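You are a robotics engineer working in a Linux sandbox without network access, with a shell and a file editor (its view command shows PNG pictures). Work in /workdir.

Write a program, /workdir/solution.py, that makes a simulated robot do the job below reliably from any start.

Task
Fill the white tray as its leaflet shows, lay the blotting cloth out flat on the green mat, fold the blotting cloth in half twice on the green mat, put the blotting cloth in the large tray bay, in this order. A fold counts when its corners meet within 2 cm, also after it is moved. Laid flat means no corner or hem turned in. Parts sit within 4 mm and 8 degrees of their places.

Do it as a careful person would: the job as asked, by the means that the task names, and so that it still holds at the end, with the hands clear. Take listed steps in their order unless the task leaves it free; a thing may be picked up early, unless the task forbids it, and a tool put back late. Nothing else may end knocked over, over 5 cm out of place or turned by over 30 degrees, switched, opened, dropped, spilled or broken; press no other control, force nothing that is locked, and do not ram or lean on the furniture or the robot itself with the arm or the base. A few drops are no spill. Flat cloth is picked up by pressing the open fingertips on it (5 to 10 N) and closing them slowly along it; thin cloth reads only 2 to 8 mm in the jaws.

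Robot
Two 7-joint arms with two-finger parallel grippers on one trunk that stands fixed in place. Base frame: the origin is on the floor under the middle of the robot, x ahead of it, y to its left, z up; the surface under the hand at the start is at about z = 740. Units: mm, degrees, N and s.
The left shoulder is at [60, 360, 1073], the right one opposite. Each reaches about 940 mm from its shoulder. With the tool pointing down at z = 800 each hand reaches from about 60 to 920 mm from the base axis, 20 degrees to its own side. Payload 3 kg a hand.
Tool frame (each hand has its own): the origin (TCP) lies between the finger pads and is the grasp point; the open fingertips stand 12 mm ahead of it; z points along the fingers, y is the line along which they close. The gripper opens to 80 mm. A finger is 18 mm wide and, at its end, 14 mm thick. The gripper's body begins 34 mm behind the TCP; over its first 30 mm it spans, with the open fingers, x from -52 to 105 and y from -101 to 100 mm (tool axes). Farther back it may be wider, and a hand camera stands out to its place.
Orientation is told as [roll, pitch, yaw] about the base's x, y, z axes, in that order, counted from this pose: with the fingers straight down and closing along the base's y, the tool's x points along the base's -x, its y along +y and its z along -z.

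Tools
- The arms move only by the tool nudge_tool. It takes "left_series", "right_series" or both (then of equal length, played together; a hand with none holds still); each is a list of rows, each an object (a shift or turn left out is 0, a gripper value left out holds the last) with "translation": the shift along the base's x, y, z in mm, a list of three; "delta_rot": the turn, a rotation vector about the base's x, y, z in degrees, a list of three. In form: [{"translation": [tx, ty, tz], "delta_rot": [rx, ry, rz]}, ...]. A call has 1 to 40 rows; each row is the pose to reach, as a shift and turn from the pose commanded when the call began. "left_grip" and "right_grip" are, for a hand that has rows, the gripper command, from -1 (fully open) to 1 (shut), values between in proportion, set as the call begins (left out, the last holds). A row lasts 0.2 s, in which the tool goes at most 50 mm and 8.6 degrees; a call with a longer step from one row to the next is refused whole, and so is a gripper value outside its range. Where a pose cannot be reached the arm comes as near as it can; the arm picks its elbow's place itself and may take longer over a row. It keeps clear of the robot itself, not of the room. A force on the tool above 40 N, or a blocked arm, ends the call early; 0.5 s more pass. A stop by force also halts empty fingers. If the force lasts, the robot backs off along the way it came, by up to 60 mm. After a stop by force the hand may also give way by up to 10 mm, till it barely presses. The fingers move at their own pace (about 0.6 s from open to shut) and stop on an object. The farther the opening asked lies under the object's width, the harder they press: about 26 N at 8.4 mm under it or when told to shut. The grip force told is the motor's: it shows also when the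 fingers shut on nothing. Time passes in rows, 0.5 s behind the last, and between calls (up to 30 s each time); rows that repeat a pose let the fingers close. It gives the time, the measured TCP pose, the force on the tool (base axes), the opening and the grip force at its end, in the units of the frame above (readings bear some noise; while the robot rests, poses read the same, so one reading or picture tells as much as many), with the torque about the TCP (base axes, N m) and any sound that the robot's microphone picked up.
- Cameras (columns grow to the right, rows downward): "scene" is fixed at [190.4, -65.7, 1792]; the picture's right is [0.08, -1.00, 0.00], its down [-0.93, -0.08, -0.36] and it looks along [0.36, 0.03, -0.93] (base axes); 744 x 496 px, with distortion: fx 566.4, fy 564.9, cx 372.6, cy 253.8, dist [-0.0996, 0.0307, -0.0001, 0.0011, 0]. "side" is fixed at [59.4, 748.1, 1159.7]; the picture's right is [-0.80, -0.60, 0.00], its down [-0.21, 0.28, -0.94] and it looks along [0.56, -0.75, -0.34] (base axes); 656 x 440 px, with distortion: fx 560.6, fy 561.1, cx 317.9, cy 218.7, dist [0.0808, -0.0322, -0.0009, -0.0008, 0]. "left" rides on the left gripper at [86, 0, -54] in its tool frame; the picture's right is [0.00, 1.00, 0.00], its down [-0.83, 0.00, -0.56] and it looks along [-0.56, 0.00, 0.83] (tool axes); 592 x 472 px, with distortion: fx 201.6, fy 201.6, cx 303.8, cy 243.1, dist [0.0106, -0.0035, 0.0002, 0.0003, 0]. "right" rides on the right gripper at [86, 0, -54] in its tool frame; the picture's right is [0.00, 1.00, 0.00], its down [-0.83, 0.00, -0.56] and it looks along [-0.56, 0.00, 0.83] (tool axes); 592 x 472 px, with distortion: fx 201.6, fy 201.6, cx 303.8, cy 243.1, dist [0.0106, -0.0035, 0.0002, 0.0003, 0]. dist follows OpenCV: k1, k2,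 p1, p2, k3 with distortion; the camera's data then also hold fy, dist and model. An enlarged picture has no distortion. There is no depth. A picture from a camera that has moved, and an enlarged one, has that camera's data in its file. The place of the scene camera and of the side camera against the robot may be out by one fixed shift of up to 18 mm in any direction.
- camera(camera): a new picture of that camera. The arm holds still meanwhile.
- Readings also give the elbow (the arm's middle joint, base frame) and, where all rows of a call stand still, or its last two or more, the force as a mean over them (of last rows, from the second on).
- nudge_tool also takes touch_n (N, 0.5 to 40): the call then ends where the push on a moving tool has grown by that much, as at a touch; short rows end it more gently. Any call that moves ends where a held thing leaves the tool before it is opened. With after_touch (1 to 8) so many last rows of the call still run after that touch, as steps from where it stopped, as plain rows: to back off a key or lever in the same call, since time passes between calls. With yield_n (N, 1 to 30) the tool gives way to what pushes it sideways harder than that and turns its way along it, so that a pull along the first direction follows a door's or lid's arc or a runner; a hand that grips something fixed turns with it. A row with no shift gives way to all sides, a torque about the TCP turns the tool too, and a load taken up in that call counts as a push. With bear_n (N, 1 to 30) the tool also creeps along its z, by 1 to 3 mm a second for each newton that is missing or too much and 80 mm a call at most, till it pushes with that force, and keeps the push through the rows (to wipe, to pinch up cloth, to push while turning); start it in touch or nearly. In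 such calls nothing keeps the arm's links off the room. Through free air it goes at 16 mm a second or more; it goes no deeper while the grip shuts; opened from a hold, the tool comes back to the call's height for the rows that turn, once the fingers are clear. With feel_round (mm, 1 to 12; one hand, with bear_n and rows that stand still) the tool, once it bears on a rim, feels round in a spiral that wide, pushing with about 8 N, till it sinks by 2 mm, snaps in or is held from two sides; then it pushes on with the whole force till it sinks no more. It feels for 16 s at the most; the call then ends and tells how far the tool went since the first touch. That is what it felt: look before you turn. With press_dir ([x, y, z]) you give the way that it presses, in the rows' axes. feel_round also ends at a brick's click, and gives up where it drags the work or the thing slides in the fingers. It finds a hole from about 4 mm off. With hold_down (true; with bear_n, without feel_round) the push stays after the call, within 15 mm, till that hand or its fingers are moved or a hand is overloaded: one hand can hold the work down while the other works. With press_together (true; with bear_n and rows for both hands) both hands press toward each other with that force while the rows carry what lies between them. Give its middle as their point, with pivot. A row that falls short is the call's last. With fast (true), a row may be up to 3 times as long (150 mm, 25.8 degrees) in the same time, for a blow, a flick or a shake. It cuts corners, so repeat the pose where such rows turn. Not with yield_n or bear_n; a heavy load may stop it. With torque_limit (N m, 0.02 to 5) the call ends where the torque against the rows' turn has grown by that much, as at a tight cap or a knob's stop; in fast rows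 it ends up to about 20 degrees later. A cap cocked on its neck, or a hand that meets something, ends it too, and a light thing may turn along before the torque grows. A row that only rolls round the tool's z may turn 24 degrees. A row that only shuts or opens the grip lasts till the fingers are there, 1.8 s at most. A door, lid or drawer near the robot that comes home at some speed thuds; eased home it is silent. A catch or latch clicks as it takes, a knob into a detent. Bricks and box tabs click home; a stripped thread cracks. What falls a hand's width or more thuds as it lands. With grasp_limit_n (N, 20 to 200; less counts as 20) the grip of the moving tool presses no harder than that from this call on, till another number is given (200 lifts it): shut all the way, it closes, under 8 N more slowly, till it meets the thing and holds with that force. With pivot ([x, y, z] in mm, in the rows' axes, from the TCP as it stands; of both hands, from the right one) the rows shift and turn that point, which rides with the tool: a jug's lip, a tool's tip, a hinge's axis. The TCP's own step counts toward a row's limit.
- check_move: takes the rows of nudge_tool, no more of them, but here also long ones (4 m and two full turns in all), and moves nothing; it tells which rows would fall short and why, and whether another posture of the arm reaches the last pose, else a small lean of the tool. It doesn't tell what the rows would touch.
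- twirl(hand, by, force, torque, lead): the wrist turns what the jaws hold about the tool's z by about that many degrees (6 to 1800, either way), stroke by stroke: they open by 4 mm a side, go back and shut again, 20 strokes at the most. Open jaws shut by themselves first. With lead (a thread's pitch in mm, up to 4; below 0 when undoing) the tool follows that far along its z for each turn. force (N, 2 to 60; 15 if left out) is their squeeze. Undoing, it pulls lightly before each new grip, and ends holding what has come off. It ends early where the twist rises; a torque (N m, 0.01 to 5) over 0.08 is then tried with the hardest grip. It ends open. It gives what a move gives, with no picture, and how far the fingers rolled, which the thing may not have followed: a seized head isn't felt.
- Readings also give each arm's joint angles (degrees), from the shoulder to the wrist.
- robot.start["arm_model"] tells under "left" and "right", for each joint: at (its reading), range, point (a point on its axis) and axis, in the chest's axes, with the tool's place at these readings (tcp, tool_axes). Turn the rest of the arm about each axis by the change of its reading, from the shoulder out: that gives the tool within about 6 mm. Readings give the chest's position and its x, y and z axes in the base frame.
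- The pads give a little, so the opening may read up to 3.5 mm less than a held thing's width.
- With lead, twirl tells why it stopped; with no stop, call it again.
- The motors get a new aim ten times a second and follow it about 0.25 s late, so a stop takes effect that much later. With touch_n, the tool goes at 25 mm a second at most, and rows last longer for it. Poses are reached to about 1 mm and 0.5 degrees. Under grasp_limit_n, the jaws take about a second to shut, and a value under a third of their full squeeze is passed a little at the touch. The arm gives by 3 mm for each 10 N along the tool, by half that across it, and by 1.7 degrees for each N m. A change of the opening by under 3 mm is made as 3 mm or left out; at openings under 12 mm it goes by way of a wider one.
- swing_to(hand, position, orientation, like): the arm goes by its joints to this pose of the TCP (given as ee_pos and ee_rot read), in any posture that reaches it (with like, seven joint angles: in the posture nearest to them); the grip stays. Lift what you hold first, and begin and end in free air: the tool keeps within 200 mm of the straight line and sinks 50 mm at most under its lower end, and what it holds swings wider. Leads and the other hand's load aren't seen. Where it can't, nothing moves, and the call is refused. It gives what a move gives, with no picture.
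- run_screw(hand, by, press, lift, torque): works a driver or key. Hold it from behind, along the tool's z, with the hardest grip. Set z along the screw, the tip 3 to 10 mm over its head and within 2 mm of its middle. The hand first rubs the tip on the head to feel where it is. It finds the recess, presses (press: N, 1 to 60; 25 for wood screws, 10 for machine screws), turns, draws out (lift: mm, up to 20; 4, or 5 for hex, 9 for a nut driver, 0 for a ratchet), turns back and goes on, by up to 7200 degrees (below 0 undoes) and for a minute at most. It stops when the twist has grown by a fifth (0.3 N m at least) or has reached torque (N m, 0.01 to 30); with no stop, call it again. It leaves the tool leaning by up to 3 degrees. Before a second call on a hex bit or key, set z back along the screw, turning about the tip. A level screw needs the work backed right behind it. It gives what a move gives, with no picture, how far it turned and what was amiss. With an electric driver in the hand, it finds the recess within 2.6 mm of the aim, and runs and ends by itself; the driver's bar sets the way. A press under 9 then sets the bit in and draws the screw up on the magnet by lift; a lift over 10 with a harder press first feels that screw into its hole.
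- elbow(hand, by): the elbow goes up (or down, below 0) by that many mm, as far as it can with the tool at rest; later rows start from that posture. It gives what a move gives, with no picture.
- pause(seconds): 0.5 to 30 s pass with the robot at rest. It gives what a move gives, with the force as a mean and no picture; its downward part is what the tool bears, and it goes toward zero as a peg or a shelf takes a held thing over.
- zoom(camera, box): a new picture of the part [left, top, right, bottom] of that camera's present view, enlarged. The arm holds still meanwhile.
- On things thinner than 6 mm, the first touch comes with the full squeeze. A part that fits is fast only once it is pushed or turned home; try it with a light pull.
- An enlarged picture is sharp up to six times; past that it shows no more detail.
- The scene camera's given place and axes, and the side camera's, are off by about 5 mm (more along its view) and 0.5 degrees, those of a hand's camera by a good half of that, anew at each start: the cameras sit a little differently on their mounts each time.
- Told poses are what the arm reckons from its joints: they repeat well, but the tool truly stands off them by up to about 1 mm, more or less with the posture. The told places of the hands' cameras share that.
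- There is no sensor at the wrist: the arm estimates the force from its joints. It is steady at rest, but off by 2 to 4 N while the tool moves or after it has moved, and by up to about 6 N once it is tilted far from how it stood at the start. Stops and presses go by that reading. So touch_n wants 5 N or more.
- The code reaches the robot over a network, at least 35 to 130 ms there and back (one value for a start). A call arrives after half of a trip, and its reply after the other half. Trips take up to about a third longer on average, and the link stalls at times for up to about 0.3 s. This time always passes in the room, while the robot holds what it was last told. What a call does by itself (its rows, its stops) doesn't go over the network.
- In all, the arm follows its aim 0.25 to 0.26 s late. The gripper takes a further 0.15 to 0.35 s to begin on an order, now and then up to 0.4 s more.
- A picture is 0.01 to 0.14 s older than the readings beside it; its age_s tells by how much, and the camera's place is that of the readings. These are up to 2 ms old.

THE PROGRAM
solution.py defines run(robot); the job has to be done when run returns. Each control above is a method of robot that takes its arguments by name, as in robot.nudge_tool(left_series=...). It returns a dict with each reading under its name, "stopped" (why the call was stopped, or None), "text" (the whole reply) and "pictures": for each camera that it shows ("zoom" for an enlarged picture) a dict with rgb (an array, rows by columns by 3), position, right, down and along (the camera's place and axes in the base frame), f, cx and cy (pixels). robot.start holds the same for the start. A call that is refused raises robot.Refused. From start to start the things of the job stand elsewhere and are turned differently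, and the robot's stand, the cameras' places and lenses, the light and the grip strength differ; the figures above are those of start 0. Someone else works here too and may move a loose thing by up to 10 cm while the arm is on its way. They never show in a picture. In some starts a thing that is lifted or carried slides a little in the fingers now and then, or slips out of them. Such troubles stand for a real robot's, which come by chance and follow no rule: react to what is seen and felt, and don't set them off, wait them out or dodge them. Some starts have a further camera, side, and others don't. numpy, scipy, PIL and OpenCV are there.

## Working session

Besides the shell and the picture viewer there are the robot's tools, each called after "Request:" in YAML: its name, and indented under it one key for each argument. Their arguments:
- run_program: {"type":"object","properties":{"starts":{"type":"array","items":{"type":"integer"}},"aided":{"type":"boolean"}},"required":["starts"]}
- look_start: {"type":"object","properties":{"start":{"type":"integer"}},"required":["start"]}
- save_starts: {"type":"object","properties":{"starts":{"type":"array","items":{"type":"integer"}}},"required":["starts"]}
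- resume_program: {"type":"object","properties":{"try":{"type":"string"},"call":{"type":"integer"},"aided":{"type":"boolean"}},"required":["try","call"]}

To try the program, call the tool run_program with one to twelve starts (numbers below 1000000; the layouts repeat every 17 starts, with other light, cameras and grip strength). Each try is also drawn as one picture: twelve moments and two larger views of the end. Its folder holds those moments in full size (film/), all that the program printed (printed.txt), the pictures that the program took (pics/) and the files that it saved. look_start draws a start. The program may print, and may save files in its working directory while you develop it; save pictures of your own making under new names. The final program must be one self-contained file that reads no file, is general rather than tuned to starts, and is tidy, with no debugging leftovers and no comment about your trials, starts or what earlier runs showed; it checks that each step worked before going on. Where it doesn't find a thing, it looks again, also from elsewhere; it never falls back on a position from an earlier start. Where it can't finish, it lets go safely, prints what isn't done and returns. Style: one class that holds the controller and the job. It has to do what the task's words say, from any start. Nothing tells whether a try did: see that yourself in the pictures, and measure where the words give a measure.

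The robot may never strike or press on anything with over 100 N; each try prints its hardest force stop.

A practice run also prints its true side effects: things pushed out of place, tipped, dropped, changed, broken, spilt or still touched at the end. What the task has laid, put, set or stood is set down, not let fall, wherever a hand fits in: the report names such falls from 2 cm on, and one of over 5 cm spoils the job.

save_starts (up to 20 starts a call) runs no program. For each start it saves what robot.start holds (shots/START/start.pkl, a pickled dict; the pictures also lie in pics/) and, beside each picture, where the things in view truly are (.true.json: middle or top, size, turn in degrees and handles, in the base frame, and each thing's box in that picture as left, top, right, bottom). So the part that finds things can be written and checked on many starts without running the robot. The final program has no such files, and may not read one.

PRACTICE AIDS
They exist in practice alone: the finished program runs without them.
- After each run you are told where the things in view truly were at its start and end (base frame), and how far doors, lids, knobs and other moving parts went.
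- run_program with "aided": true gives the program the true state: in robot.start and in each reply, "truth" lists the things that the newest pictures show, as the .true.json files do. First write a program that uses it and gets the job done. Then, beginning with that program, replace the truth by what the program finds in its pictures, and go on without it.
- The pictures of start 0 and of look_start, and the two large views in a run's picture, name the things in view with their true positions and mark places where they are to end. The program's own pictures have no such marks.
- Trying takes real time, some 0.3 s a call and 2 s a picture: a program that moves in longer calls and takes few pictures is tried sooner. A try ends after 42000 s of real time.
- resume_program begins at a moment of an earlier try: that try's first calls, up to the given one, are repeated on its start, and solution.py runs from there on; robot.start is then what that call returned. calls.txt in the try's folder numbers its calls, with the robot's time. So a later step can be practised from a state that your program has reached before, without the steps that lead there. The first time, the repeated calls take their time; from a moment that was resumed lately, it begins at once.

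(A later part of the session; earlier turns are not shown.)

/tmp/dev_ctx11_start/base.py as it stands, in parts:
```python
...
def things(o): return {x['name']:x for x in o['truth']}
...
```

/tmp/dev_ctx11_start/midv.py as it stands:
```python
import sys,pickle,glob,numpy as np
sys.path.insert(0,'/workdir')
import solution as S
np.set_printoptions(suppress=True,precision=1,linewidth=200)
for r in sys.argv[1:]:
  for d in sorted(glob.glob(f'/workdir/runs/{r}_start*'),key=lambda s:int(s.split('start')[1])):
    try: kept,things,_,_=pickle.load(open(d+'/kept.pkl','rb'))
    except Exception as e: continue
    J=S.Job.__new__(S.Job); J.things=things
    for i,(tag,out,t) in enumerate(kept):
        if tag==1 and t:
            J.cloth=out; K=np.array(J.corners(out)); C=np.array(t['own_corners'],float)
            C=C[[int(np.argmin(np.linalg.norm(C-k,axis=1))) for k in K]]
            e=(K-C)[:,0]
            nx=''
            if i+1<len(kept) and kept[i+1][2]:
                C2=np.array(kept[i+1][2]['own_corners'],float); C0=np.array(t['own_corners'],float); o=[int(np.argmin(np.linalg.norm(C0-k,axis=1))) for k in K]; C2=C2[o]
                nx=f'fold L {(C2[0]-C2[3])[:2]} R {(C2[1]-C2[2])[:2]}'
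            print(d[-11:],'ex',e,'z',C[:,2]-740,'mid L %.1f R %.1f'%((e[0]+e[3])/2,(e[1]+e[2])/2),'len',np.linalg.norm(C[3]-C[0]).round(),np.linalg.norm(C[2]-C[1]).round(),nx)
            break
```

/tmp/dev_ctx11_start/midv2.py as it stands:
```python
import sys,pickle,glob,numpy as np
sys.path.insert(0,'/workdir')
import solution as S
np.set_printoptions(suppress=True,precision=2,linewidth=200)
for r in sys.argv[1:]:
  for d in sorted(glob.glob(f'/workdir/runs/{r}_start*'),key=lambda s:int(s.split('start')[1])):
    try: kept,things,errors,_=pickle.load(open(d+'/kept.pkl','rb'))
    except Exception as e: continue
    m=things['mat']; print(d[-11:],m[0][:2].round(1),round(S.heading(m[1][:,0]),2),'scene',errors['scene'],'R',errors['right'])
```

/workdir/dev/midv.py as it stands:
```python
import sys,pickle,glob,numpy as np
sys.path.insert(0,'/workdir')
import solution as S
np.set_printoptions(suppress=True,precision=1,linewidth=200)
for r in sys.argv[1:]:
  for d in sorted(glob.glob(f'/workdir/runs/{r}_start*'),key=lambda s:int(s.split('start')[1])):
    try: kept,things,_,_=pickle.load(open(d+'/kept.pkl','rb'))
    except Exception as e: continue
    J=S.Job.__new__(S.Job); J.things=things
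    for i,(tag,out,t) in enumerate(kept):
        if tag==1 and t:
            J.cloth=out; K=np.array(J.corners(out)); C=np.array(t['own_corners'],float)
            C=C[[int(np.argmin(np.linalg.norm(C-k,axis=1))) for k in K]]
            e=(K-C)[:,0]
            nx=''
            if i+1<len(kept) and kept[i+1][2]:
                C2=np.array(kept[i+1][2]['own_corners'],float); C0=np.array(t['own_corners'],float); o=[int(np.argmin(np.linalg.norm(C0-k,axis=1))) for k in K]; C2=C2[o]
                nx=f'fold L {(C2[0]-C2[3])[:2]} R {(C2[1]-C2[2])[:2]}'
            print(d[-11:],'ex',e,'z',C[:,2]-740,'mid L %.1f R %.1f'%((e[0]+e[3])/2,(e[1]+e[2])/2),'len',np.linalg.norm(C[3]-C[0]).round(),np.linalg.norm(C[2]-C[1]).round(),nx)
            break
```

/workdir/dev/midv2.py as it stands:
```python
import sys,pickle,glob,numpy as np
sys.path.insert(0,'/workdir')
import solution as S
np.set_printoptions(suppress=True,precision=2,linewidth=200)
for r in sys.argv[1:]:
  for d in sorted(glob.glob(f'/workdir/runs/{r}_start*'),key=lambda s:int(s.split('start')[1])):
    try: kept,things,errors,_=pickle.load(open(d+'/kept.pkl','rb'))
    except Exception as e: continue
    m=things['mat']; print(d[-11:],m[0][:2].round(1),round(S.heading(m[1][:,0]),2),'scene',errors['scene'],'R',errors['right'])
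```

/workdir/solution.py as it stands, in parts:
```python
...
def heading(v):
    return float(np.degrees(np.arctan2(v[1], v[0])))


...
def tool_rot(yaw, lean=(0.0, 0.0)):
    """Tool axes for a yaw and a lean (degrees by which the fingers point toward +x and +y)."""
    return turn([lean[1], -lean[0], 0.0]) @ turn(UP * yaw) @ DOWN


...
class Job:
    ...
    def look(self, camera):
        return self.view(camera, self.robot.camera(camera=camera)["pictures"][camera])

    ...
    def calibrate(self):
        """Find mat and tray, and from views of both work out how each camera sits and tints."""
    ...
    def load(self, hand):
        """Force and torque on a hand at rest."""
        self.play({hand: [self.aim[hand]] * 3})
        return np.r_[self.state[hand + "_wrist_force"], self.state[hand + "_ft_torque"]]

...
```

Request:
run_program:
  starts: [0,1,2,3,5,7,9,10,12,13,14,15]
  aided: true

```text
start 0: the program ran to its end; ended at 343 s after 184 calls; force stops 2, the hardest at 44 N; side effects: none; picture: runs/067_start0/film.png
truly, at the start (base frame, mm): build-up tray middle [523.0, 42.0, 752.0], turned 110.0 degrees; welled mixing plate middle [729.0, 245.0, 747.0], turned 1.0 degrees; rinsing cup middle [709.0, 353.0, 765.0], turned -118.0 degrees; build-up brush middle [740.0, 14.0, 763.0], turned -89.0 degrees; blotting cloth middle [522.0, 296.0, 742.0], its own corners [[376.0, 333.0, 741.0], [398.0, 206.0, 741.0], [655.0, 198.0, 741.0], [606.0, 227.0, 752.0]], 59% lying open; green mat top [555.0, -255.0, 740.0], turned -90.0 degrees; large tray bay top [472.0, 24.0, 744.0], turned 110.0 degrees; premolar section middle [800.0, -103.0, 762.0], turned -90.0 degrees; premolar die middle [800.0, -144.0, 760.0], turned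 -90.0 degrees; wooden brush rest middle [739.0, 27.0, 752.0], turned -89.0 degrees; incisor section middle [801.0, -186.0, 763.0], turned -90.0 degrees; molar die middle [800.0, -228.0, 760.0], turned -90.0 degrees; double molar section middle [845.0, -102.0, 762.0], turned -90.0 degrees; canine die middle [845.0, -144.0, 760.0], turned -90.0 degrees; single molar section middle [845.0, -186.0, 762.0], turned -90.0 degrees
truly, at the end (base frame, mm): build-up tray middle [523.0, 31.0, 752.0], turned 110.0 degrees; welled mixing plate middle [729.0, 245.0, 747.0], turned 1.0 degrees; rinsing cup middle [709.0, 353.0, 765.0], turned -118.0 degrees; build-up brush middle [740.0, 14.0, 763.0], turned -89.0 degrees; blotting cloth middle [460.0, 17.0, 747.0], its own corners [[417.0, -72.0, 748.0], [414.0, -64.0, 745.0], [411.0, -58.0, 750.0], [410.0, -61.0, 745.0]], 27% lying open; green mat top [555.0, -255.0, 740.0], turned -90.0 degrees; large tray bay top [472.0, 12.0, 744.0], turned 110.0 degrees
S 1 0.98 1.007 [103,92,88,92] z 747.0
S 2 [0,4,1] [-3,-7,8] [279,136,277,134]
lv 4 over -9 w 4.2 rel [-3,5,1],[0,6,5] | S 3 GAP 7 [[0,4,1],[-4,5,2],[-2,6,3]] [138,132,137,142] 756.0
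P A w 4.6 z 1.4 up 21 [19,6,8],[24,-5,21],[21,0,15],[22,-2,28] | dn 22  | op 20  | S again GAP 11 [[-2,-2,2],[-3,7,1],[-3,9,4]] [137,131,137,141] 756.0
  moved [ 3. -2.]
STOP ['take_corner', 'put_away'] t at 44 N (t STOP ['press', 'take_corner'] t at 40 N (t P B w 4.9 z 0.4 up 14 [11,-2,-5],[24,0,1],[15,0,2],[17,2,6] | dn 14  | op 13  | S 4 GAP 15 [[3,-8,3],[-4,3,0],[-3,6,5]] [143,129,137,141] 761.0
  moved [5. 6.]

start 1: the program ran to its end; ended at 358 s after 181 calls; force stops 0; side effects: none; picture: runs/067_start1/film.png
truly, at the start (base frame, mm): build-up tray middle [572.0, -49.0, 752.0], turned -157.0 degrees; welled mixing plate middle [748.0, 207.0, 747.0], turned -87.0 degrees; rinsing cup middle [746.0, 304.0, 765.0], turned 85.0 degrees; build-up brush middle [816.0, 158.0, 744.0], turned 83.0 degrees; blotting cloth middle [567.0, 256.0, 742.0], its own corners [[418.0, 282.0, 741.0], [450.0, 156.0, 741.0], [707.0, 168.0, 741.0], [656.0, 193.0, 752.0]], 60% lying open; green mat top [605.0, -305.0, 740.0], turned -90.0 degrees; large tray bay top [593.0, -99.0, 744.0], turned -157.0 degrees; premolar section middle [850.0, -153.0, 762.0], turned -90.0 degrees; premolar die middle [850.0, -194.0, 760.0], turned -90.0 degrees; incisor section middle [851.0, -236.0, 763.0], turned -90.0 degrees; molar die middle [850.0, -278.0, 760.0], turned -90.0 degrees; double molar section middle [895.0, -152.0, 762.0], turned -90.0 degrees; canine die middle [895.0, -194.0, 760.0], turned -90.0 degrees; single molar section middle [895.0, -236.0, 762.0], turned -90.0 degrees; wooden brush rest middle [781.0, 74.0, 752.0], turned -101.0 degrees; die rack middle [895.0, -215.0, 753.0], turned -90.0 degrees
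truly, at the end (base frame, mm): build-up tray middle [585.0, -18.0, 752.0], turned -172.0 degrees; welled mixing plate middle [748.0, 207.0, 747.0], turned -87.0 degrees; rinsing cup middle [746.0, 304.0, 765.0], turned 85.0 degrees; build-up brush middle [816.0, 158.0, 744.0], turned 83.0 degrees; blotting cloth middle [599.0, -72.0, 751.0], its own corners [[553.0, -160.0, 749.0], [541.0, -114.0, 745.0], [547.0, -150.0, 760.0], [549.0, -154.0, 756.0]], 26% lying open; green mat top [605.0, -305.0, 740.0], turned -90.0 degrees; large tray bay top [593.0, -71.0, 744.0], turned -172.0 degrees
S 1 0.99 0.998 [104,93,93,88] z 747.0
S 2 [1,3,1] [-2,-7,6] [279,134,277,133]
lv 9 over -9 w 4.0 rel [-3,5,1],[1,5,5] | S 3 GAP 7 [[0,4,1],[-4,6,1],[-1,6,2]] [137,132,137,140] 755.0
P B w 5.2 z -0.1 up 24 [18,-1,3],[20,-3,4],[23,3,15],[24,9,24] | dn 25  | op 29  | S again GAP 23 [[8,-22,0],[-2,-16,1],[-2,-12,3]] [131,132,114,140] 770.0
  moved [ 18. -19.]
P A w 4.2 z -0.4 up 30 [5,2,-4],[19,-2,-2],[17,-4,2],[21,-10,18] | dn 30  | op 33  | S 4 GAP 48 [[12,-46,4],[8,-40,11],[6,-36,15]] [139,130,123,141] 774.0
  moved [-10.   6.]

start 2: the program ran to its end; ended at 370 s after 191 calls; force stops 0; side effects: none; picture: runs/067_start2/film.png
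truly, at the start (base frame, mm): build-up tray middle [582.0, -47.0, 752.0], turned 15.0 degrees; welled mixing plate middle [757.0, 234.0, 747.0], turned -91.0 degrees; rinsing cup middle [817.0, 324.0, 765.0], turned -179.0 degrees; build-up brush middle [823.0, 192.0, 744.0], turned -97.0 degrees; blotting cloth middle [572.0, 246.0, 742.0], its own corners [[426.0, 283.0, 741.0], [448.0, 156.0, 741.0], [705.0, 148.0, 741.0], [656.0, 177.0, 752.0]], 59% lying open; green mat top [605.0, -305.0, 740.0], turned -90.0 degrees; large tray bay top [568.0, 5.0, 744.0], turned 15.0 degrees; incisor section middle [851.0, -236.0, 763.0], turned -90.0 degrees; premolar die middle [850.0, -194.0, 760.0], turned -90.0 degrees; molar die middle [850.0, -278.0, 760.0], turned -90.0 degrees; premolar section middle [850.0, -153.0, 762.0], turned -90.0 degrees; single molar section middle [895.0, -236.0, 762.0], turned -90.0 degrees; canine die middle [895.0, -194.0, 760.0], turned -90.0 degrees; canine section middle [895.0, -278.0, 763.0], turned -90.0 degrees; double molar section middle [895.0, -152.0, 762.0], turned -90.0 degrees; die rack middle [895.0, -215.0, 753.0], turned -90.0 degrees
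truly, at the end (base frame, mm): build-up tray middle [584.0, -31.0, 752.0], turned 0.0 degrees; welled mixing plate middle [757.0, 234.0, 747.0], turned -91.0 degrees; rinsing cup middle [817.0, 324.0, 765.0], turned -179.0 degrees; build-up brush middle [823.0, 192.0, 744.0], turned -97.0 degrees; blotting cloth middle [564.0, 35.0, 750.0], its own corners [[487.0, -17.0, 745.0], [499.0, 12.0, 745.0], [486.0, -14.0, 746.0], [486.0, -15.0, 745.0]], 26% lying open; green mat top [605.0, -305.0, 740.0], turned -90.0 degrees; large tray bay top [583.0, 23.0, 744.0], turned 0.0 degrees
short 70 S 1 1.0 1.017 [103,93,88,87] z 746.0
S 2 [-1,6,0] [-4,-5,1] [282,134,279,133]
lv 8 over -12 w 4.0 rel [-6,6,2],[-5,8,8] | S 3 GAP 11 [[-1,5,0],[-7,6,3],[-5,8,6]] [133,136,137,143] 757.0
P A w 4.4 z -0.0 up 37 [7,-3,-12],[21,-2,3],[18,-5,10],[21,11,19] | dn 38  | op 35  | S again GAP 21 [[-2,-20,0],[-3,-18,3],[-6,-18,8]] [118,135,136,142] 757.0
  moved [-1. -7.]
P B w 4.4 z 0.2 up 28 [7,1,0],[20,-1,-2],[18,-4,3],[29,-3,16] | dn 28  | op 29  | S 4 GAP 31 [[-12,-29,0],[-13,-27,0],[-13,-26,1]] [123,130,142,142] 764.0
  moved [-18.  13.]

start 3: the program ran to its end; ended at 348 s after 182 calls; force stops 0; side effects: none; picture: runs/067_start3/film.png
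truly, at the start (base frame, mm): build-up tray middle [418.0, -139.0, 752.0], turned 174.0 degrees; welled mixing plate middle [666.0, 179.0, 747.0], turned 90.0 degrees; rinsing cup middle [685.0, 291.0, 765.0], turned 95.0 degrees; build-up brush middle [669.0, 133.0, 759.0], turned 117.0 degrees; blotting cloth middle [404.0, 193.0, 743.0], its own corners [[260.0, 232.0, 741.0], [279.0, 105.0, 741.0], [535.0, 93.0, 741.0], [487.0, 123.0, 752.0]], 59% lying open; green mat top [455.0, -355.0, 740.0], turned -90.0 degrees; large tray bay top [413.0, -193.0, 744.0], turned 174.0 degrees; wooden brush rest middle [645.0, -23.0, 752.0], turned -90.0 degrees; premolar section middle [700.0, -203.0, 762.0], turned -90.0 degrees; premolar die middle [700.0, -244.0, 760.0], turned -90.0 degrees; incisor section middle [701.0, -286.0, 763.0], turned -90.0 degrees; molar die middle [700.0, -328.0, 760.0], turned -90.0 degrees; double molar section middle [745.0, -202.0, 762.0], turned -90.0 degrees; canine die middle [745.0, -244.0, 760.0], turned -90.0 degrees; single molar section middle [745.0, -286.0, 762.0], turned -90.0 degrees; build-up tray leaflet middle [865.0, 75.0, 873.0], turned -96.0 degrees
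truly, at the end (base frame, mm): build-up tray middle [419.0, -96.0, 752.0], turned 180.0 degrees; welled mixing plate middle [666.0, 179.0, 747.0], turned 90.0 degrees; rinsing cup middle [685.0, 291.0, 765.0], turned 95.0 degrees; build-up brush middle [669.0, 133.0, 759.0], turned 117.0 degrees; blotting cloth middle [421.0, -145.0, 748.0], its own corners [[348.0, -215.0, 751.0], [349.0, -205.0, 745.0], [351.0, -201.0, 752.0], [347.0, -203.0, 745.0]], 27% lying open; green mat top [455.0, -355.0, 740.0], turned -90.0 degrees; large tray bay top [418.0, -150.0, 744.0], turned 180.0 degrees; ball nut middle [535.0, -727.0, 752.0], turned -90.0 degrees; ball nut middle [535.0, -593.0, 752.0], turned -90.0 degrees; joint cover middle [602.0, -727.0, 747.0], turned -90.0 degrees; joint cover middle [602.0, -593.0, 747.0], turned -90.0 degrees
S 1 1.0 0.999 [99,93,90,101] z 746.0
S 2 [1,1,1] [-11,-8,-1] [268,137,279,137]
lv 5 over -12 w 3.0 rel [-1,1,2],[6,3,4] | S 3 GAP 7 [[1,2,1],[-3,2,2],[4,4,3]] [134,134,137,141] 758.0
P B w 4.0 z 0.7 up 28 [14,0,-3],[26,1,9],[26,2,11],[19,-2,25] | dn 28  | op 27  | S again GAP 15 [[2,-14,5],[-2,-2,1],[6,0,8]] [146,129,136,141] 758.0
  moved [-8.  6.]
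P A w 4.0 z 0.2 up 19 [9,-1,0],[23,1,10],[17,1,5],[15,1,18] | dn 20  | op 17  | S 4 GAP 14 [[-1,-10,6],[-2,2,0],[2,4,7]] [146,134,131,139] 762.0
  moved [-7. -5.]

start 5: the program ran to its end; ended at 319 s after 167 calls; force stops 0; side effects: none; picture: runs/067_start5/film.png
truly, at the start (base frame, mm): build-up tray middle [523.0, -11.0, 752.0], turned 85.0 degrees; welled mixing plate middle [746.0, 240.0, 747.0], turned -90.0 degrees; rinsing cup middle [715.0, 365.0, 765.0], turned -61.0 degrees; build-up brush middle [758.0, 158.0, 753.0], turned -81.0 degrees; blotting cloth middle [522.0, 296.0, 742.0], its own corners [[376.0, 333.0, 741.0], [398.0, 206.0, 741.0], [655.0, 198.0, 741.0], [606.0, 227.0, 752.0]], 59% lying open; green mat top [555.0, -255.0, 740.0], turned -90.0 degrees; large tray bay top [470.0, -6.0, 744.0], turned 85.0 degrees; premolar section middle [800.0, -103.0, 762.0], turned -90.0 degrees; premolar die middle [800.0, -144.0, 760.0], turned -90.0 degrees; build-up tray leaflet middle [894.0, 176.0, 873.0], turned -88.0 degrees; wooden brush rest middle [745.0, 77.0, 752.0], turned -90.0 degrees; incisor section middle [801.0, -186.0, 763.0], turned -90.0 degrees; molar die middle [800.0, -228.0, 760.0], turned -90.0 degrees; double molar section middle [845.0, -102.0, 762.0], turned -90.0 degrees; canine die middle [845.0, -144.0, 760.0], turned -90.0 degrees; single molar section middle [845.0, -186.0, 762.0], turned -90.0 degrees
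truly, at the end (base frame, mm): build-up tray middle [523.0, -11.0, 752.0], turned 85.0 degrees; welled mixing plate middle [746.0, 240.0, 747.0], turned -90.0 degrees; rinsing cup middle [715.0, 365.0, 765.0], turned -61.0 degrees; build-up brush middle [758.0, 158.0, 753.0], turned -81.0 degrees; blotting cloth middle [466.0, -6.0, 747.0], its own corners [[410.0, -86.0, 745.0], [412.0, -83.0, 745.0], [407.0, -75.0, 752.0], [405.0, -78.0, 748.0]], 27% lying open; green mat top [555.0, -255.0, 740.0], turned -90.0 degrees; large tray bay top [470.0, -6.0, 744.0], turned 85.0 degrees
S 1 0.99 1.013 [99,92,92,88] z 746.0
S 2 [2,4,1] [-1,-6,4] [281,135,278,134]
lv -1 over -9 w 3.6 rel [-2,5,2],[0,6,4] | S 3 GAP 6 [[1,4,1],[-2,5,2],[-1,5,3]] [136,132,137,141] 755.0
P A w 4.3 z 1.3 up 23 [13,0,3],[16,0,4],[22,2,15],[20,12,21] | dn 23  | op 26  | S again GAP 11 [[-1,-2,1],[-8,4,1],[-8,6,5]] [131,136,139,140] 756.0
  moved [ 4. -2.]
P B w 4.0 z 0.3 up 25 [16,1,0],[21,-1,4],[21,6,12],[27,-2,23] | dn 24  | op 20  | S 4 GAP 13 [[-2,-3,0],[-7,5,3],[-5,8,7]] [139,132,139,139] 759.0
  moved [-2.  2.]

start 7: the program ran to its end; ended at 362 s after 188 calls; force stops 0; side effects: none; picture: runs/067_start7/film.png
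truly, at the start (base frame, mm): build-up tray middle [591.0, -134.0, 752.0], turned -156.0 degrees; welled mixing plate middle [820.0, 153.0, 747.0], turned 34.0 degrees; rinsing cup middle [709.0, 309.0, 765.0], turned 28.0 degrees; build-up brush middle [838.0, -40.0, 763.0], turned -116.0 degrees; blotting cloth middle [555.0, 192.0, 743.0], its own corners [[409.0, 230.0, 741.0], [431.0, 101.0, 741.0], [688.0, 95.0, 741.0], [638.0, 123.0, 753.0]], 59% lying open; green mat top [605.0, -355.0, 740.0], turned -90.0 degrees; large tray bay top [614.0, -183.0, 744.0], turned -156.0 degrees; premolar die middle [850.0, -244.0, 760.0], turned -90.0 degrees; premolar section middle [850.0, -203.0, 762.0], turned -90.0 degrees; incisor section middle [851.0, -286.0, 763.0], turned -90.0 degrees; molar die middle [850.0, -328.0, 760.0], turned -90.0 degrees; canine die middle [895.0, -244.0, 760.0], turned -90.0 degrees; double molar section middle [895.0, -202.0, 762.0], turned -90.0 degrees; single molar section middle [895.0, -286.0, 762.0], turned -90.0 degrees; die rack middle [895.0, -265.0, 753.0], turned -90.0 degrees; canine section middle [895.0, -328.0, 763.0], turned -90.0 degrees
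truly, at the end (base frame, mm): build-up tray middle [591.0, -91.0, 752.0], turned -175.0 degrees; welled mixing plate middle [820.0, 153.0, 747.0], turned 34.0 degrees; rinsing cup middle [709.0, 309.0, 765.0], turned 28.0 degrees; build-up brush middle [838.0, -40.0, 763.0], turned -116.0 degrees; blotting cloth middle [598.0, -145.0, 748.0], its own corners [[526.0, -215.0, 745.0], [531.0, -210.0, 745.0], [538.0, -210.0, 754.0], [532.0, -211.0, 753.0]], 26% lying open; green mat top [605.0, -355.0, 740.0], turned -90.0 degrees; large tray bay top [595.0, -145.0, 744.0], turned -175.0 degrees
short 50 S 1 0.98 1.015 [103,93,92,99] z 747.0
S 2 [0,1,0] [-16,-9,-1] [270,134,276,138]
lv 3 over -9 w 3.6 rel [-2,2,5],[13,2,13] | S 3 GAP 12 [[0,0,1],[-3,2,5],[9,2,4]] [136,135,138,138] 760.0
P B w 4.7 z 0.5 up 21 [15,1,-6],[19,2,-6],[20,-1,14],[13,-1,10] | dn 21  | op 17  | S again GAP 18 [[-7,2,0],[1,-1,8],[9,-1,8]] [131,136,137,138] 756.0
  moved [-16.  14.]
P A w 4.3 z 0.1 up 18 [12,2,-2],[23,2,1],[19,-4,9],[18,-1,15] | dn 18  | op 16  | S 4 GAP 16 [[-5,-5,0],[1,-1,8],[7,0,9]] [135,132,137,138] 759.0
  moved [-5. -2.]

start 9: the program ran to its end; ended at 362 s after 190 calls; force stops 0; side effects: none; picture: runs/067_start9/film.png
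truly, at the start (base frame, mm): build-up tray middle [577.0, -73.0, 752.0], turned -14.0 degrees; welled mixing plate middle [812.0, 237.0, 747.0], turned -107.0 degrees; rinsing cup middle [778.0, 344.0, 765.0], turned -141.0 degrees; build-up brush middle [847.0, 148.0, 744.0], turned 91.0 degrees; blotting cloth middle [562.0, 254.0, 742.0], its own corners [[421.0, 309.0, 741.0], [428.0, 179.0, 741.0], [682.0, 142.0, 741.0], [638.0, 176.0, 752.0]], 59% lying open; green mat top [605.0, -305.0, 740.0], turned -90.0 degrees; large tray bay top [591.0, -20.0, 744.0], turned -14.0 degrees; premolar section middle [850.0, -153.0, 762.0], turned -90.0 degrees; premolar die middle [850.0, -194.0, 760.0], turned -90.0 degrees; incisor section middle [851.0, -236.0, 763.0], turned -90.0 degrees; molar die middle [850.0, -278.0, 760.0], turned -90.0 degrees; wooden brush rest middle [795.0, 27.0, 752.0], turned -90.0 degrees; double molar section middle [895.0, -152.0, 762.0], turned -90.0 degrees; canine die middle [895.0, -194.0, 760.0], turned -90.0 degrees; single molar section middle [895.0, -236.0, 762.0], turned -90.0 degrees; die rack middle [895.0, -215.0, 753.0], turned -90.0 degrees
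truly, at the end (base frame, mm): build-up tray middle [577.0, -33.0, 752.0], turned 1.0 degrees; welled mixing plate middle [812.0, 237.0, 747.0], turned -107.0 degrees; rinsing cup middle [778.0, 344.0, 765.0], turned -141.0 degrees; build-up brush middle [847.0, 148.0, 744.0], turned 91.0 degrees; blotting cloth middle [569.0, 47.0, 755.0], its own corners [[482.0, -13.0, 745.0], [586.0, 115.0, 756.0], [474.0, -16.0, 758.0], [480.0, -15.0, 744.0]], 32% lying open; green mat top [605.0, -305.0, 740.0], turned -90.0 degrees; large tray bay top [577.0, 21.0, 744.0], turned 1.0 degrees
short 70 S 1 0.99 1.014 [103,92,92,92] z 747.0
S 2 [-3,7,0] [-4,-5,2] [279,132,277,131]
lv 5 over -12 w 3.1 rel [1,3,1],[6,5,5] | S 3 GAP 8 [[-2,7,0],[0,4,1],[5,5,3]] [137,135,134,140] 756.0
P A w 3.8 z 1.3 up 219 [-32,27,-196],[25,6,-5],[20,-4,1],[24,0,14] | dn 135  | op 134  | S again GAP 137 [[-96,-93,1],[-97,-95,1],[-93,-100,2]] [155,129,148,79] 800.0
  moved [11.  2.]
P B w 3.8 z 0.4 up 211 [-47,31,-185],[25,1,1],[21,8,0],[27,-5,10] | dn 177  | op 175  | S 0 GAP 172 [[-104,-128,-11],[-106,-130,-12],[-112,-131,2]] [194,126,225,33] 783.0
  moved [-19.  36.]

start 10: the program ran to its end; ended at 350 s after 183 calls; force stops 1, the hardest at 40 N; side effects: none; picture: runs/067_start10/film.png
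truly, at the start (base frame, mm): build-up tray middle [529.0, -44.0, 752.0], turned 89.0 degrees; welled mixing plate middle [750.0, 101.0, 747.0], turned -105.0 degrees; rinsing cup middle [703.0, 217.0, 765.0], turned 73.0 degrees; build-up brush middle [779.0, 215.0, 744.0], turned 101.0 degrees; blotting cloth middle [522.0, 196.0, 742.0], its own corners [[376.0, 233.0, 741.0], [398.0, 106.0, 741.0], [655.0, 98.0, 741.0], [606.0, 127.0, 752.0]], 59% lying open; green mat top [555.0, -355.0, 740.0], turned -90.0 degrees; large tray bay top [475.0, -43.0, 744.0], turned 89.0 degrees; premolar section middle [800.0, -203.0, 762.0], turned -90.0 degrees; premolar die middle [800.0, -244.0, 760.0], turned -90.0 degrees; wooden brush rest middle [745.0, -23.0, 752.0], turned -90.0 degrees; incisor section middle [801.0, -286.0, 763.0], turned -90.0 degrees; molar die middle [800.0, -328.0, 760.0], turned -90.0 degrees
truly, at the end (base frame, mm): build-up tray middle [516.0, -62.0, 752.0], turned 89.0 degrees; welled mixing plate middle [750.0, 101.0, 747.0], turned -105.0 degrees; rinsing cup middle [703.0, 217.0, 765.0], turned 73.0 degrees; build-up brush middle [779.0, 215.0, 744.0], turned 101.0 degrees; blotting cloth middle [464.0, -56.0, 747.0], its own corners [[391.0, -125.0, 749.0], [391.0, -115.0, 745.0], [391.0, -109.0, 751.0], [390.0, -113.0, 746.0]], 27% lying open; green mat top [555.0, -355.0, 740.0], turned -90.0 degrees; large tray bay top [462.0, -61.0, 744.0], turned 89.0 degrees
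S 1 0.99 1.011 [109,93,88,79] z 748.0
S 2 [1,4,1] [-1,-7,3] [281,137,278,137]
lv -14 over -12 w 3.6 rel [-6,6,1],[-5,6,7] | S 3 GAP 9 [[1,5,1],[-6,6,2],[-5,6,4]] [132,137,139,142] 755.0
P B w 3.6 z 1.2 up 29 [14,1,-5],[26,-1,3],[19,-5,5],[25,-6,22] | dn 30  | op 23  | S again GAP 13 [[0,-10,0],[-3,0,1],[-1,1,7]] [142,133,138,144] 754.0
  moved [-1. -4.]
STOP ['press', 'take_corner'] t at 40 N (t P A w 4.0 z 0.2 up 16 [8,0,-4],[23,1,1],[14,1,2],[18,1,7] | dn 16  | op 16  | S 4 GAP 16 [[0,-10,4],[-1,2,1],[0,6,6]] [143,132,139,141] 760.0
  moved [ 6. -7.]

start 12: the program ran to its end; ended at 340 s after 179 calls; force stops 0; side effects: none; picture: runs/067_start12/film.png
truly, at the start (base frame, mm): build-up tray middle [508.0, 62.0, 752.0], turned 163.0 degrees; welled mixing plate middle [711.0, 270.0, 747.0], turned 176.0 degrees; rinsing cup middle [763.0, 403.0, 765.0], turned -57.0 degrees; build-up brush middle [771.0, 117.0, 763.0], turned -108.0 degrees; blotting cloth middle [500.0, 361.0, 743.0], its own corners [[359.0, 408.0, 741.0], [371.0, 277.0, 741.0], [625.0, 253.0, 741.0], [578.0, 286.0, 752.0]], 60% lying open; green mat top [555.0, -205.0, 740.0], turned -90.0 degrees; large tray bay top [492.0, 10.0, 744.0], turned 163.0 degrees; incisor section middle [801.0, -136.0, 763.0], turned -90.0 degrees; premolar die middle [800.0, -94.0, 760.0], turned -90.0 degrees; molar die middle [800.0, -178.0, 760.0], turned -90.0 degrees; premolar section middle [800.0, -53.0, 762.0], turned -90.0 degrees; single molar section middle [845.0, -136.0, 762.0], turned -90.0 degrees; canine die middle [845.0, -94.0, 760.0], turned -90.0 degrees; canine section middle [845.0, -178.0, 763.0], turned -90.0 degrees; double molar section middle [845.0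, -52.0, 762.0], turned -90.0 degrees; die rack middle [845.0, -115.0, 753.0], turned -90.0 degrees
truly, at the end (base frame, mm): build-up tray middle [509.0, 80.0, 752.0], turned 173.0 degrees; welled mixing plate middle [711.0, 270.0, 747.0], turned 176.0 degrees; rinsing cup middle [763.0, 403.0, 765.0], turned -57.0 degrees; build-up brush middle [771.0, 117.0, 763.0], turned -108.0 degrees; blotting cloth middle [486.0, 57.0, 756.0], its own corners [[401.0, -4.0, 751.0], [548.0, 66.0, 745.0], [399.0, -6.0, 751.0], [404.0, 6.0, 747.0]], 20% lying open; green mat top [555.0, -205.0, 740.0], turned -90.0 degrees; large tray bay top [502.0, 26.0, 744.0], turned 173.0 degrees
S 1 0.98 1.006 [101,93,90,93] z 748.0
S 2 [-51,-10,1] [-3,2,4] [260,130,277,137]
lv -10 over -9 w 2.9 rel [-59,-10,0],[-55,11,2] | S 3 GAP 63 [[-62,-7,0],[-63,-6,0],[-62,7,1]] [130,133,139,138] 757.0
P A w 4.0 z 1.1 up 211 [-58,-3,-187],[23,-8,7],[19,-6,7],[20,1,9] | dn 171  | op 172  | S again GAP 169 [[-146,-84,10],[-152,-63,2],[-150,-77,1]] [124,123,120,92] 799.0
  moved [15.  1.]
P B w 4.3 z 0.7 up 195 [-64,2,-165],[28,-1,6],[20,1,-6],[33,2,3] | dn 162  | op 163  | S 0 GAP 166 [[-147,-70,6],[-144,-60,2],[-149,-72,6]] [80,141,114,119] 794.0
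  moved [ 27. -22.]

start 13: the program ran to its end; ended at 341 s after 186 calls; force stops 1, the hardest at 40 N; side effects: none; picture: runs/067_start13/film.png
truly, at the start (base frame, mm): build-up tray middle [472.0, 48.0, 752.0], turned 28.0 degrees; welled mixing plate middle [705.0, 303.0, 747.0], turned -78.0 degrees; rinsing cup middle [669.0, 415.0, 765.0], turned -75.0 degrees; build-up brush middle [733.0, 176.0, 744.0], turned 84.0 degrees; blotting cloth middle [481.0, 355.0, 742.0], its own corners [[337.0, 399.0, 741.0], [354.0, 270.0, 741.0], [610.0, 251.0, 741.0], [562.0, 282.0, 752.0]], 60% lying open; green mat top [505.0, -205.0, 740.0], turned -90.0 degrees; large tray bay top [447.0, 95.0, 744.0], turned 28.0 degrees; wooden brush rest middle [695.0, 127.0, 752.0], turned -90.0 degrees; build-up tray leaflet middle [870.0, 233.0, 873.0], turned -91.0 degrees
truly, at the end (base frame, mm): build-up tray middle [473.0, 71.0, 752.0], turned 9.0 degrees; welled mixing plate middle [705.0, 303.0, 747.0], turned -78.0 degrees; rinsing cup middle [669.0, 415.0, 765.0], turned -75.0 degrees; build-up brush middle [733.0, 176.0, 744.0], turned 84.0 degrees; blotting cloth middle [463.0, 128.0, 747.0], its own corners [[409.0, 45.0, 745.0], [408.0, 51.0, 745.0], [406.0, 60.0, 751.0], [403.0, 56.0, 745.0]], 26% lying open; green mat top [505.0, -205.0, 740.0], turned -90.0 degrees; large tray bay top [465.0, 124.0, 744.0], turned 9.0 degrees; ball nut middle [585.0, -577.0, 752.0], turned -90.0 degrees
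S 1 0.98 1.005 [99,93,90,92] z 747.0
S 2 [2,3,2] [-3,-8,8] [279,134,276,131]
lv 2 over -9 w 4.0 rel [-4,4,1],[0,4,5] | S 3 GAP 7 [[2,3,1],[-5,4,1],[-1,4,3]] [134,135,137,139] 754.0
P B w 4.2 z 0.5 up 30 [19,2,-4],[16,-1,16],[24,4,15],[21,-10,23] | dn 30  | op 30  | S again GAP 13 [[-2,0,0],[-8,10,4],[1,9,7]] [137,137,127,141] 758.0
  moved [ 3. -3.]
STOP ['take_corner', 'put_away'] t at 40 N (t P A w 4.8 z 0.4 up 16 [14,-1,-3],[22,1,-5],[16,1,-1],[18,2,10] | dn 14  | op 16  | S 4 GAP 16 [[1,-6,0],[-5,5,0],[-2,9,6]] [145,128,140,139] 759.0
  moved [0. 3.]

start 14: the program ran to its end; ended at 319 s after 165 calls; force stops 0; side effects: none; picture: runs/067_start14/film.png
truly, at the start (base frame, mm): build-up tray middle [515.0, -18.0, 752.0], turned -90.0 degrees; welled mixing plate middle [719.0, 164.0, 747.0], turned -109.0 degrees; rinsing cup middle [754.0, 265.0, 765.0], turned 149.0 degrees; build-up brush middle [743.0, -4.0, 763.0], turned -84.0 degrees; blotting cloth middle [537.0, 209.0, 743.0], its own corners [[391.0, 241.0, 741.0], [417.0, 114.0, 741.0], [672.0, 116.0, 741.0], [624.0, 144.0, 752.0]], 60% lying open; green mat top [555.0, -355.0, 740.0], turned -90.0 degrees; large tray bay top [569.0, -18.0, 744.0], turned -90.0 degrees; premolar die middle [800.0, -244.0, 760.0], turned -90.0 degrees; incisor section middle [801.0, -286.0, 763.0], turned -90.0 degrees; premolar section middle [800.0, -203.0, 762.0], turned -90.0 degrees; molar die middle [800.0, -328.0, 760.0], turned -90.0 degrees; single molar section middle [845.0, -286.0, 762.0], turned -90.0 degrees; canine die middle [845.0, -244.0, 760.0], turned -90.0 degrees; double molar section middle [845.0, -202.0, 762.0], turned -90.0 degrees; canine section middle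 [845.0, -328.0, 763.0], turned -90.0 degrees; die rack middle [845.0, -265.0, 753.0], turned -90.0 degrees
truly, at the end (base frame, mm): build-up tray middle [515.0, -18.0, 752.0], turned -90.0 degrees; welled mixing plate middle [719.0, 164.0, 747.0], turned -109.0 degrees; rinsing cup middle [754.0, 265.0, 765.0], turned 149.0 degrees; build-up brush middle [743.0, -4.0, 763.0], turned -84.0 degrees; blotting cloth middle [559.0, -6.0, 747.0], its own corners [[479.0, -68.0, 747.0], [490.0, -43.0, 745.0], [483.0, -52.0, 746.0], [482.0, -58.0, 745.0]], 27% lying open; green mat top [555.0, -355.0, 740.0], turned -90.0 degrees; large tray bay top [569.0, -18.0, 744.0], turned -90.0 degrees
S 1 0.98 1.0 [99,93,85,92] z 747.0
S 2 [4,0,2] [-2,-7,0] [275,139,278,134]
lv 6 over -12 w 3.8 rel [-4,1,2],[-1,2,11] | S 3 GAP 9 [[2,0,1],[-5,1,2],[-3,2,8]] [136,136,137,141] 756.0
P A w 4.3 z 0.3 up 35 [15,2,-2],[24,1,10],[22,-4,7],[14,1,33] | dn 35  | op 33  | S again GAP 14 [[-1,-7,3],[-3,1,2],[3,4,10]] [143,133,136,144] 755.0
  moved [ 1. -0.]
P B w 4.1 z 0.2 up 18 [8,0,-3],[23,1,0],[16,1,2],[16,1,12] | dn 17  | op 17  | S 4 GAP 27 [[-11,-25,2],[-8,-15,0],[-7,-9,1]] [142,134,138,141] 760.0
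  moved [-10.  -4.]

start 15: the program ran to its end; ended at 328 s after 173 calls; force stops 0; side effects: none; picture: runs/067_start15/film.png
truly, at the start (base frame, mm): build-up tray middle [574.0, -115.0, 752.0], turned 2.0 degrees; welled mixing plate middle [762.0, 104.0, 753.0], turned 171.0 degrees; rinsing cup middle [727.0, 219.0, 765.0], turned -79.0 degrees; build-up brush middle [784.0, 53.0, 745.0], turned 76.0 degrees; blotting cloth middle [504.0, 161.0, 743.0], its own corners [[359.0, 203.0, 741.0], [377.0, 74.0, 741.0], [633.0, 59.0, 741.0], [585.0, 90.0, 753.0]], 60% lying open; green mat top [555.0, -405.0, 740.0], turned -90.0 degrees; large tray bay top [572.0, -61.0, 744.0], turned 2.0 degrees; premolar die middle [800.0, -294.0, 760.0], turned -90.0 degrees; incisor section middle [801.0, -336.0, 763.0], turned -90.0 degrees; premolar section middle [800.0, -252.0, 762.0], turned -90.0 degrees; molar die middle [800.0, -378.0, 760.0], turned -90.0 degrees; single molar section middle [845.0, -336.0, 762.0], turned -90.0 degrees; canine die middle [845.0, -294.0, 760.0], turned -90.0 degrees; double molar section middle [845.0, -252.0, 762.0], turned -90.0 degrees; canine section middle [845.0, -378.0, 763.0], turned -90.0 degrees; wooden brush rest middle [739.0, -85.0, 752.0], turned -95.0 degrees
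truly, at the end (base frame, mm): build-up tray middle [574.0, -115.0, 752.0], turned 2.0 degrees; welled mixing plate middle [762.0, 104.0, 753.0], turned 171.0 degrees; rinsing cup middle [727.0, 219.0, 765.0], turned -79.0 degrees; build-up brush middle [784.0, 53.0, 745.0], turned 76.0 degrees; blotting cloth middle [577.0, -64.0, 750.0], its own corners [[513.0, -127.0, 745.0], [538.0, -108.0, 745.0], [510.0, -128.0, 753.0], [514.0, -129.0, 745.0]], 25% lying open; green mat top [555.0, -405.0, 740.0], turned -90.0 degrees; large tray bay top [572.0, -61.0, 744.0], turned 2.0 degrees
short 50 S 1 0.99 1.011 [110,92,92,88] z 749.0
S 2 [-2,4,1] [-3,-11,8] [281,134,276,132]
lv -3 over -12 w 3.9 rel [-1,7,1],[2,7,5] | S 3 GAP 8 [[-2,5,0],[-3,7,1],[1,6,4]] [138,133,136,140] 757.0
P B w 5.3 z -0.1 up 28 [15,-3,-1],[27,-4,12],[22,0,12],[23,10,22] | dn 28  | op 31  | S again GAP 21 [[-19,-3,0],[-18,-1,1],[-20,5,2]] [123,134,135,141] 758.0
  moved [-16.   7.]
P A w 4.4 z 0.7 up 34 [5,0,-3],[27,-5,13],[18,0,9],[25,-3,24] | dn 35  | op 37  | S 4 GAP 35 [[-25,-19,0],[-24,-21,0],[-28,-20,8]] [112,136,138,141] 762.0
  moved [ 3. -3.]
```

```bash
cd /workdir
cat dev/topv.py; python3 dev/midv.py 067; python3 dev/midv2.py 067 | cut -c1-40
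```

```text
# topv.py out stage cols run... : top view (rectified) of the zoom taken after that stage (0 flat,1 strip,2 packet,3 bay)
import sys,json,glob,pickle,cv2,numpy as np
out,stage,cols=sys.argv[1],int(sys.argv[2]),int(sys.argv[3]); ims=[]
for run in sys.argv[4:]:
    d='/workdir/runs/'+run; kept=pickle.load(open(d+'/kept.pkl','rb'))[0]
    if stage>=len(kept): continue
    o=kept[stage][1]; mid=(o.min(0)+o.max(0))/2; half=max(110,(o.max(0)-o.min(0)).max()/2+20)
    fs=sorted(glob.glob(d+'/pics/*.png')); sc=[i for i,f in enumerate(fs) if f.endswith('scene.png') and fs[i-1].endswith('zoom.png')]
    if stage>=len(sc): continue
    i=sc[stage]-1; best=None
    n=420; g=np.linspace(half,-half,n); P=np.stack([*np.meshgrid(mid[0]+g,mid[1]+g,indexing='ij'),np.full((n,n),742.)],-1); im=np.zeros((n,n,3),np.uint8)
    for f in fs[i::-1][:5]:
        if not f.endswith('zoom.png'): break
        j=json.load(open(f[:-4]+'.json')); q=(P-j['position'])@np.c_[j['right'],j['down'],j['along']]
        u=(q[...,0]/q[...,2]*j['f']+j['cx']).astype('f'); v=(q[...,1]/q[...,2]*j['f']+j['cy']).astype('f')
        r=cv2.remap(cv2.imread(f),u,v,cv2.INTER_LINEAR); im=np.where(im.sum(2,keepdims=True)==0,r,im)
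    im=np.clip(im*(170/np.percentile(im[n//2-40:n//2+40,n//2-40:n//2+40,1],70).clip(60)),0,255).astype(np.uint8)
    cv2.putText(im,run[4:],(3,14),0,.5,(0,0,255),1); ims.append(im)
while len(ims)%cols: ims.append(ims[0]*0)
cv2.imwrite(out,np.vstack([np.hstack(ims[i:i+cols]) for i in range(0,len(ims),cols)]))
/067_start0 ex [ 0.7  0.6  0.5 -1.1] z [6. 1. 1. 1.] mid L -0.2 R 0.5 len 265.0 271.0 fold L [-3. -7.] R [0. 4.]
/067_start1 ex [ 1.   0.8 -0.  -1.1] z [7. 1. 1. 1.] mid L -0.1 R 0.4 len 267.0 271.0 fold L [-2. -7.] R [1. 3.]
/067_start2 ex [ 2.  -0.9  0.1  1.2] z [6. 1. 1. 2.] mid L 1.6 R -0.4 len 271.0 272.0 fold L [-4. -5.] R [-1.  6.]
/067_start3 ex [ 1.5 -0.5 -0.6  1.4] z [3. 1. 1. 1.] mid L 1.5 R -0.5 len 264.0 271.0 fold L [-11.  -8.] R [1. 1.]
/067_start5 ex [1.  1.3 1.5 0.4] z [3. 1. 1. 1.] mid L 0.7 R 1.4 len 269.0 270.0 fold L [-1. -6.] R [2. 4.]
/067_start7 ex [-1.  -0.4  0.5  0.1] z [7. 1. 1. 1.] mid L -0.4 R 0.1 len 267.0 270.0 fold L [-16.  -9.] R [0. 1.]
/067_start9 ex [ 1.1  1.8  1.6 -0.4] z [7. 1. 1. 1.] mid L 0.4 R 1.7 len 271.0 270.0 fold L [-4. -5.] R [-3.  7.]
067_start10 ex [ 1.6 -1.3 -1.8  0.5] z [8. 1. 1. 1.] mid L 1.1 R -1.5 len 266.0 270.0 fold L [-1. -7.] R [1. 4.]
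067_start12 ex [1.6 4.  3.6 2. ] z [6. 1. 1. 1.] mid L 1.8 R 3.8 len 269.0 273.0 fold L [-3.  2.] R [-51. -10.]
067_start13 ex [-0.   2.8  2.  -0.1] z [5. 1. 1. 1.] mid L -0.1 R 2.4 len 265.0 271.0 fold L [-3. -8.] R [2. 3.]
067_start14 ex [ 0.7 -2.  -0.7 -0.6] z [3. 1. 2. 2.] mid L 0.1 R -1.3 len 269.0 271.0 fold L [-2. -7.] R [4. 0.]
067_start15 ex [ 1.4  1.   1.5 -0.1] z [9. 1. 1. 1.] mid L 0.6 R 1.2 len 271.0 269.0 fold L [ -3. -11.] R [-2.  4.]
/067_start0 [ 555.  -254.7] 0.06 scene [
/067_start1 [ 604.8 -306.1] 0.0 scene [ 
/067_start2 [ 605.6 -306.1] -0.17 scene 
/067_start3 [ 455.1 -355.5] -0.05 scene 
/067_start5 [ 556.1 -256.2] 0.11 scene [
/067_start7 [ 605.  -356.1] 0.01 scene [
/067_start9 [ 606.  -304.5] 0.01 scene [
067_start10 [ 554.4 -356.4] -0.16 scene 
067_start12 [ 557.2 -205.7] 0.43 scene [
067_start13 [ 506.1 -203.9] 0.16 scene [
067_start14 [ 553.9 -355.6] -0.19 scene 
067_start15 [ 555.9 -405. ] 0.15 scene [
```

```bash
cd /workdir; cat > dev/offcal.py <<'E'
import sys,json,glob,pickle,time,numpy as np,cv2
sys.path.insert(0,'/workdir')
import solution as S
from scipy.spatial.transform import Rotation
np.set_printoptions(suppress=True,precision=2,linewidth=200)
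MAT={0:(555,-255),1:(605,-305),2:(605,-305),3:(455,-355),4:(605,-255),5:(555,-255),6:(605,-205),7:(605,-355),8:(555,-255),9:(605,-305),10:(555,-355),11:(605,-255),12:(555,-205),13:(505,-205),14:(555,-355),15:(555,-405),16:(555,-205)}
def pic(f):
    j=json.load(open(f[:-4]+'.json')); j['rgb']=cv2.imread(f)[:,:,::-1]; return j
class Fake:
    Refused=KeyError
    def __init__(s,d): s.fs=[f for f in sorted(glob.glob(d+'/pics/*.png')) if '/000_' not in f]
    def camera(s,camera): 
        f=s.fs.pop(0); assert f.endswith(camera+'.png'),(f,camera); return {'pictures':{camera:pic(f)}}
    def zoom(s,camera,box): return s.camera('zoom')
class J(S.Job):
    def __init__(s,d):
        s.robot=Fake(d); s.errors={c:np.zeros(6) for c in ('scene','left','right')}; s.white={}; s.P={}; s.seen=[]
    def park(s,*a): pass
    def width(s,h): return 80.
    def pose(s,h): return s.P[h]
    def look_from(s,hand,point,yaw=0.):
        s.P[hand]=(point+S.UP*S.TIP,S.tool_rot(yaw)); v=s.look(hand); s.seen.append(v); return v
def one(a):
    j=J(a); j.calibrate(); m=j.things['mat']; n=int(a.split('start')[1])%17
    return f"{a[-11:]} mat {(m[0][:2]-MAT[n]).round(1)} {S.heading(m[1][:,0]):.2f} R {j.errors['right']}"
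if __name__=='__main__':
    from multiprocessing import Pool
    for r in Pool(6).map(one,sys.argv[1:]): print(r)
E
nproc; time python3 dev/offcal.py runs/067_start12 runs/067_start2; cat runs/067_start12/pics/015_right.json | head -c 700
```

```text
2
067_start12 mat [ 2.2 -0.7] 0.43 R [-1.74 -0.5   0.25 -0.02 -0.25 -0.63]
/067_start2 mat [ 0.5 -1.1] -0.18 R [ 0.88  0.78 -2.31  0.09 -0.08 -0.19]
{"position": [452.1, -83.9, 1033.3], "right": [-0.0016, 1.0, -0.0084], "down": [0.8249, 0.0061, 0.5653], "along": [0.5654, -0.0059, -0.8249], "f": 201.6, "cx": 303.8, "cy": 243.1, "fy": 201.6, "dist": [0.0106, -0.0035, 0.0002, 0.0003, 0], "model": "radial", "age_s": 0.017}
real	0m9.164s
user	0m17.843s
sys	0m0.201s
```

```bash
cd /workdir; python3 dev/topv.py /tmp/t3.png 3 4 067_start{0,1,2,3,5,7,9,10,13,14,15}; python3 dev/topv.py /tmp/t2.png 2 4 067_start{0,1,2,3,5,7,9,10,13,14,15}
```

```text
(no output)
```

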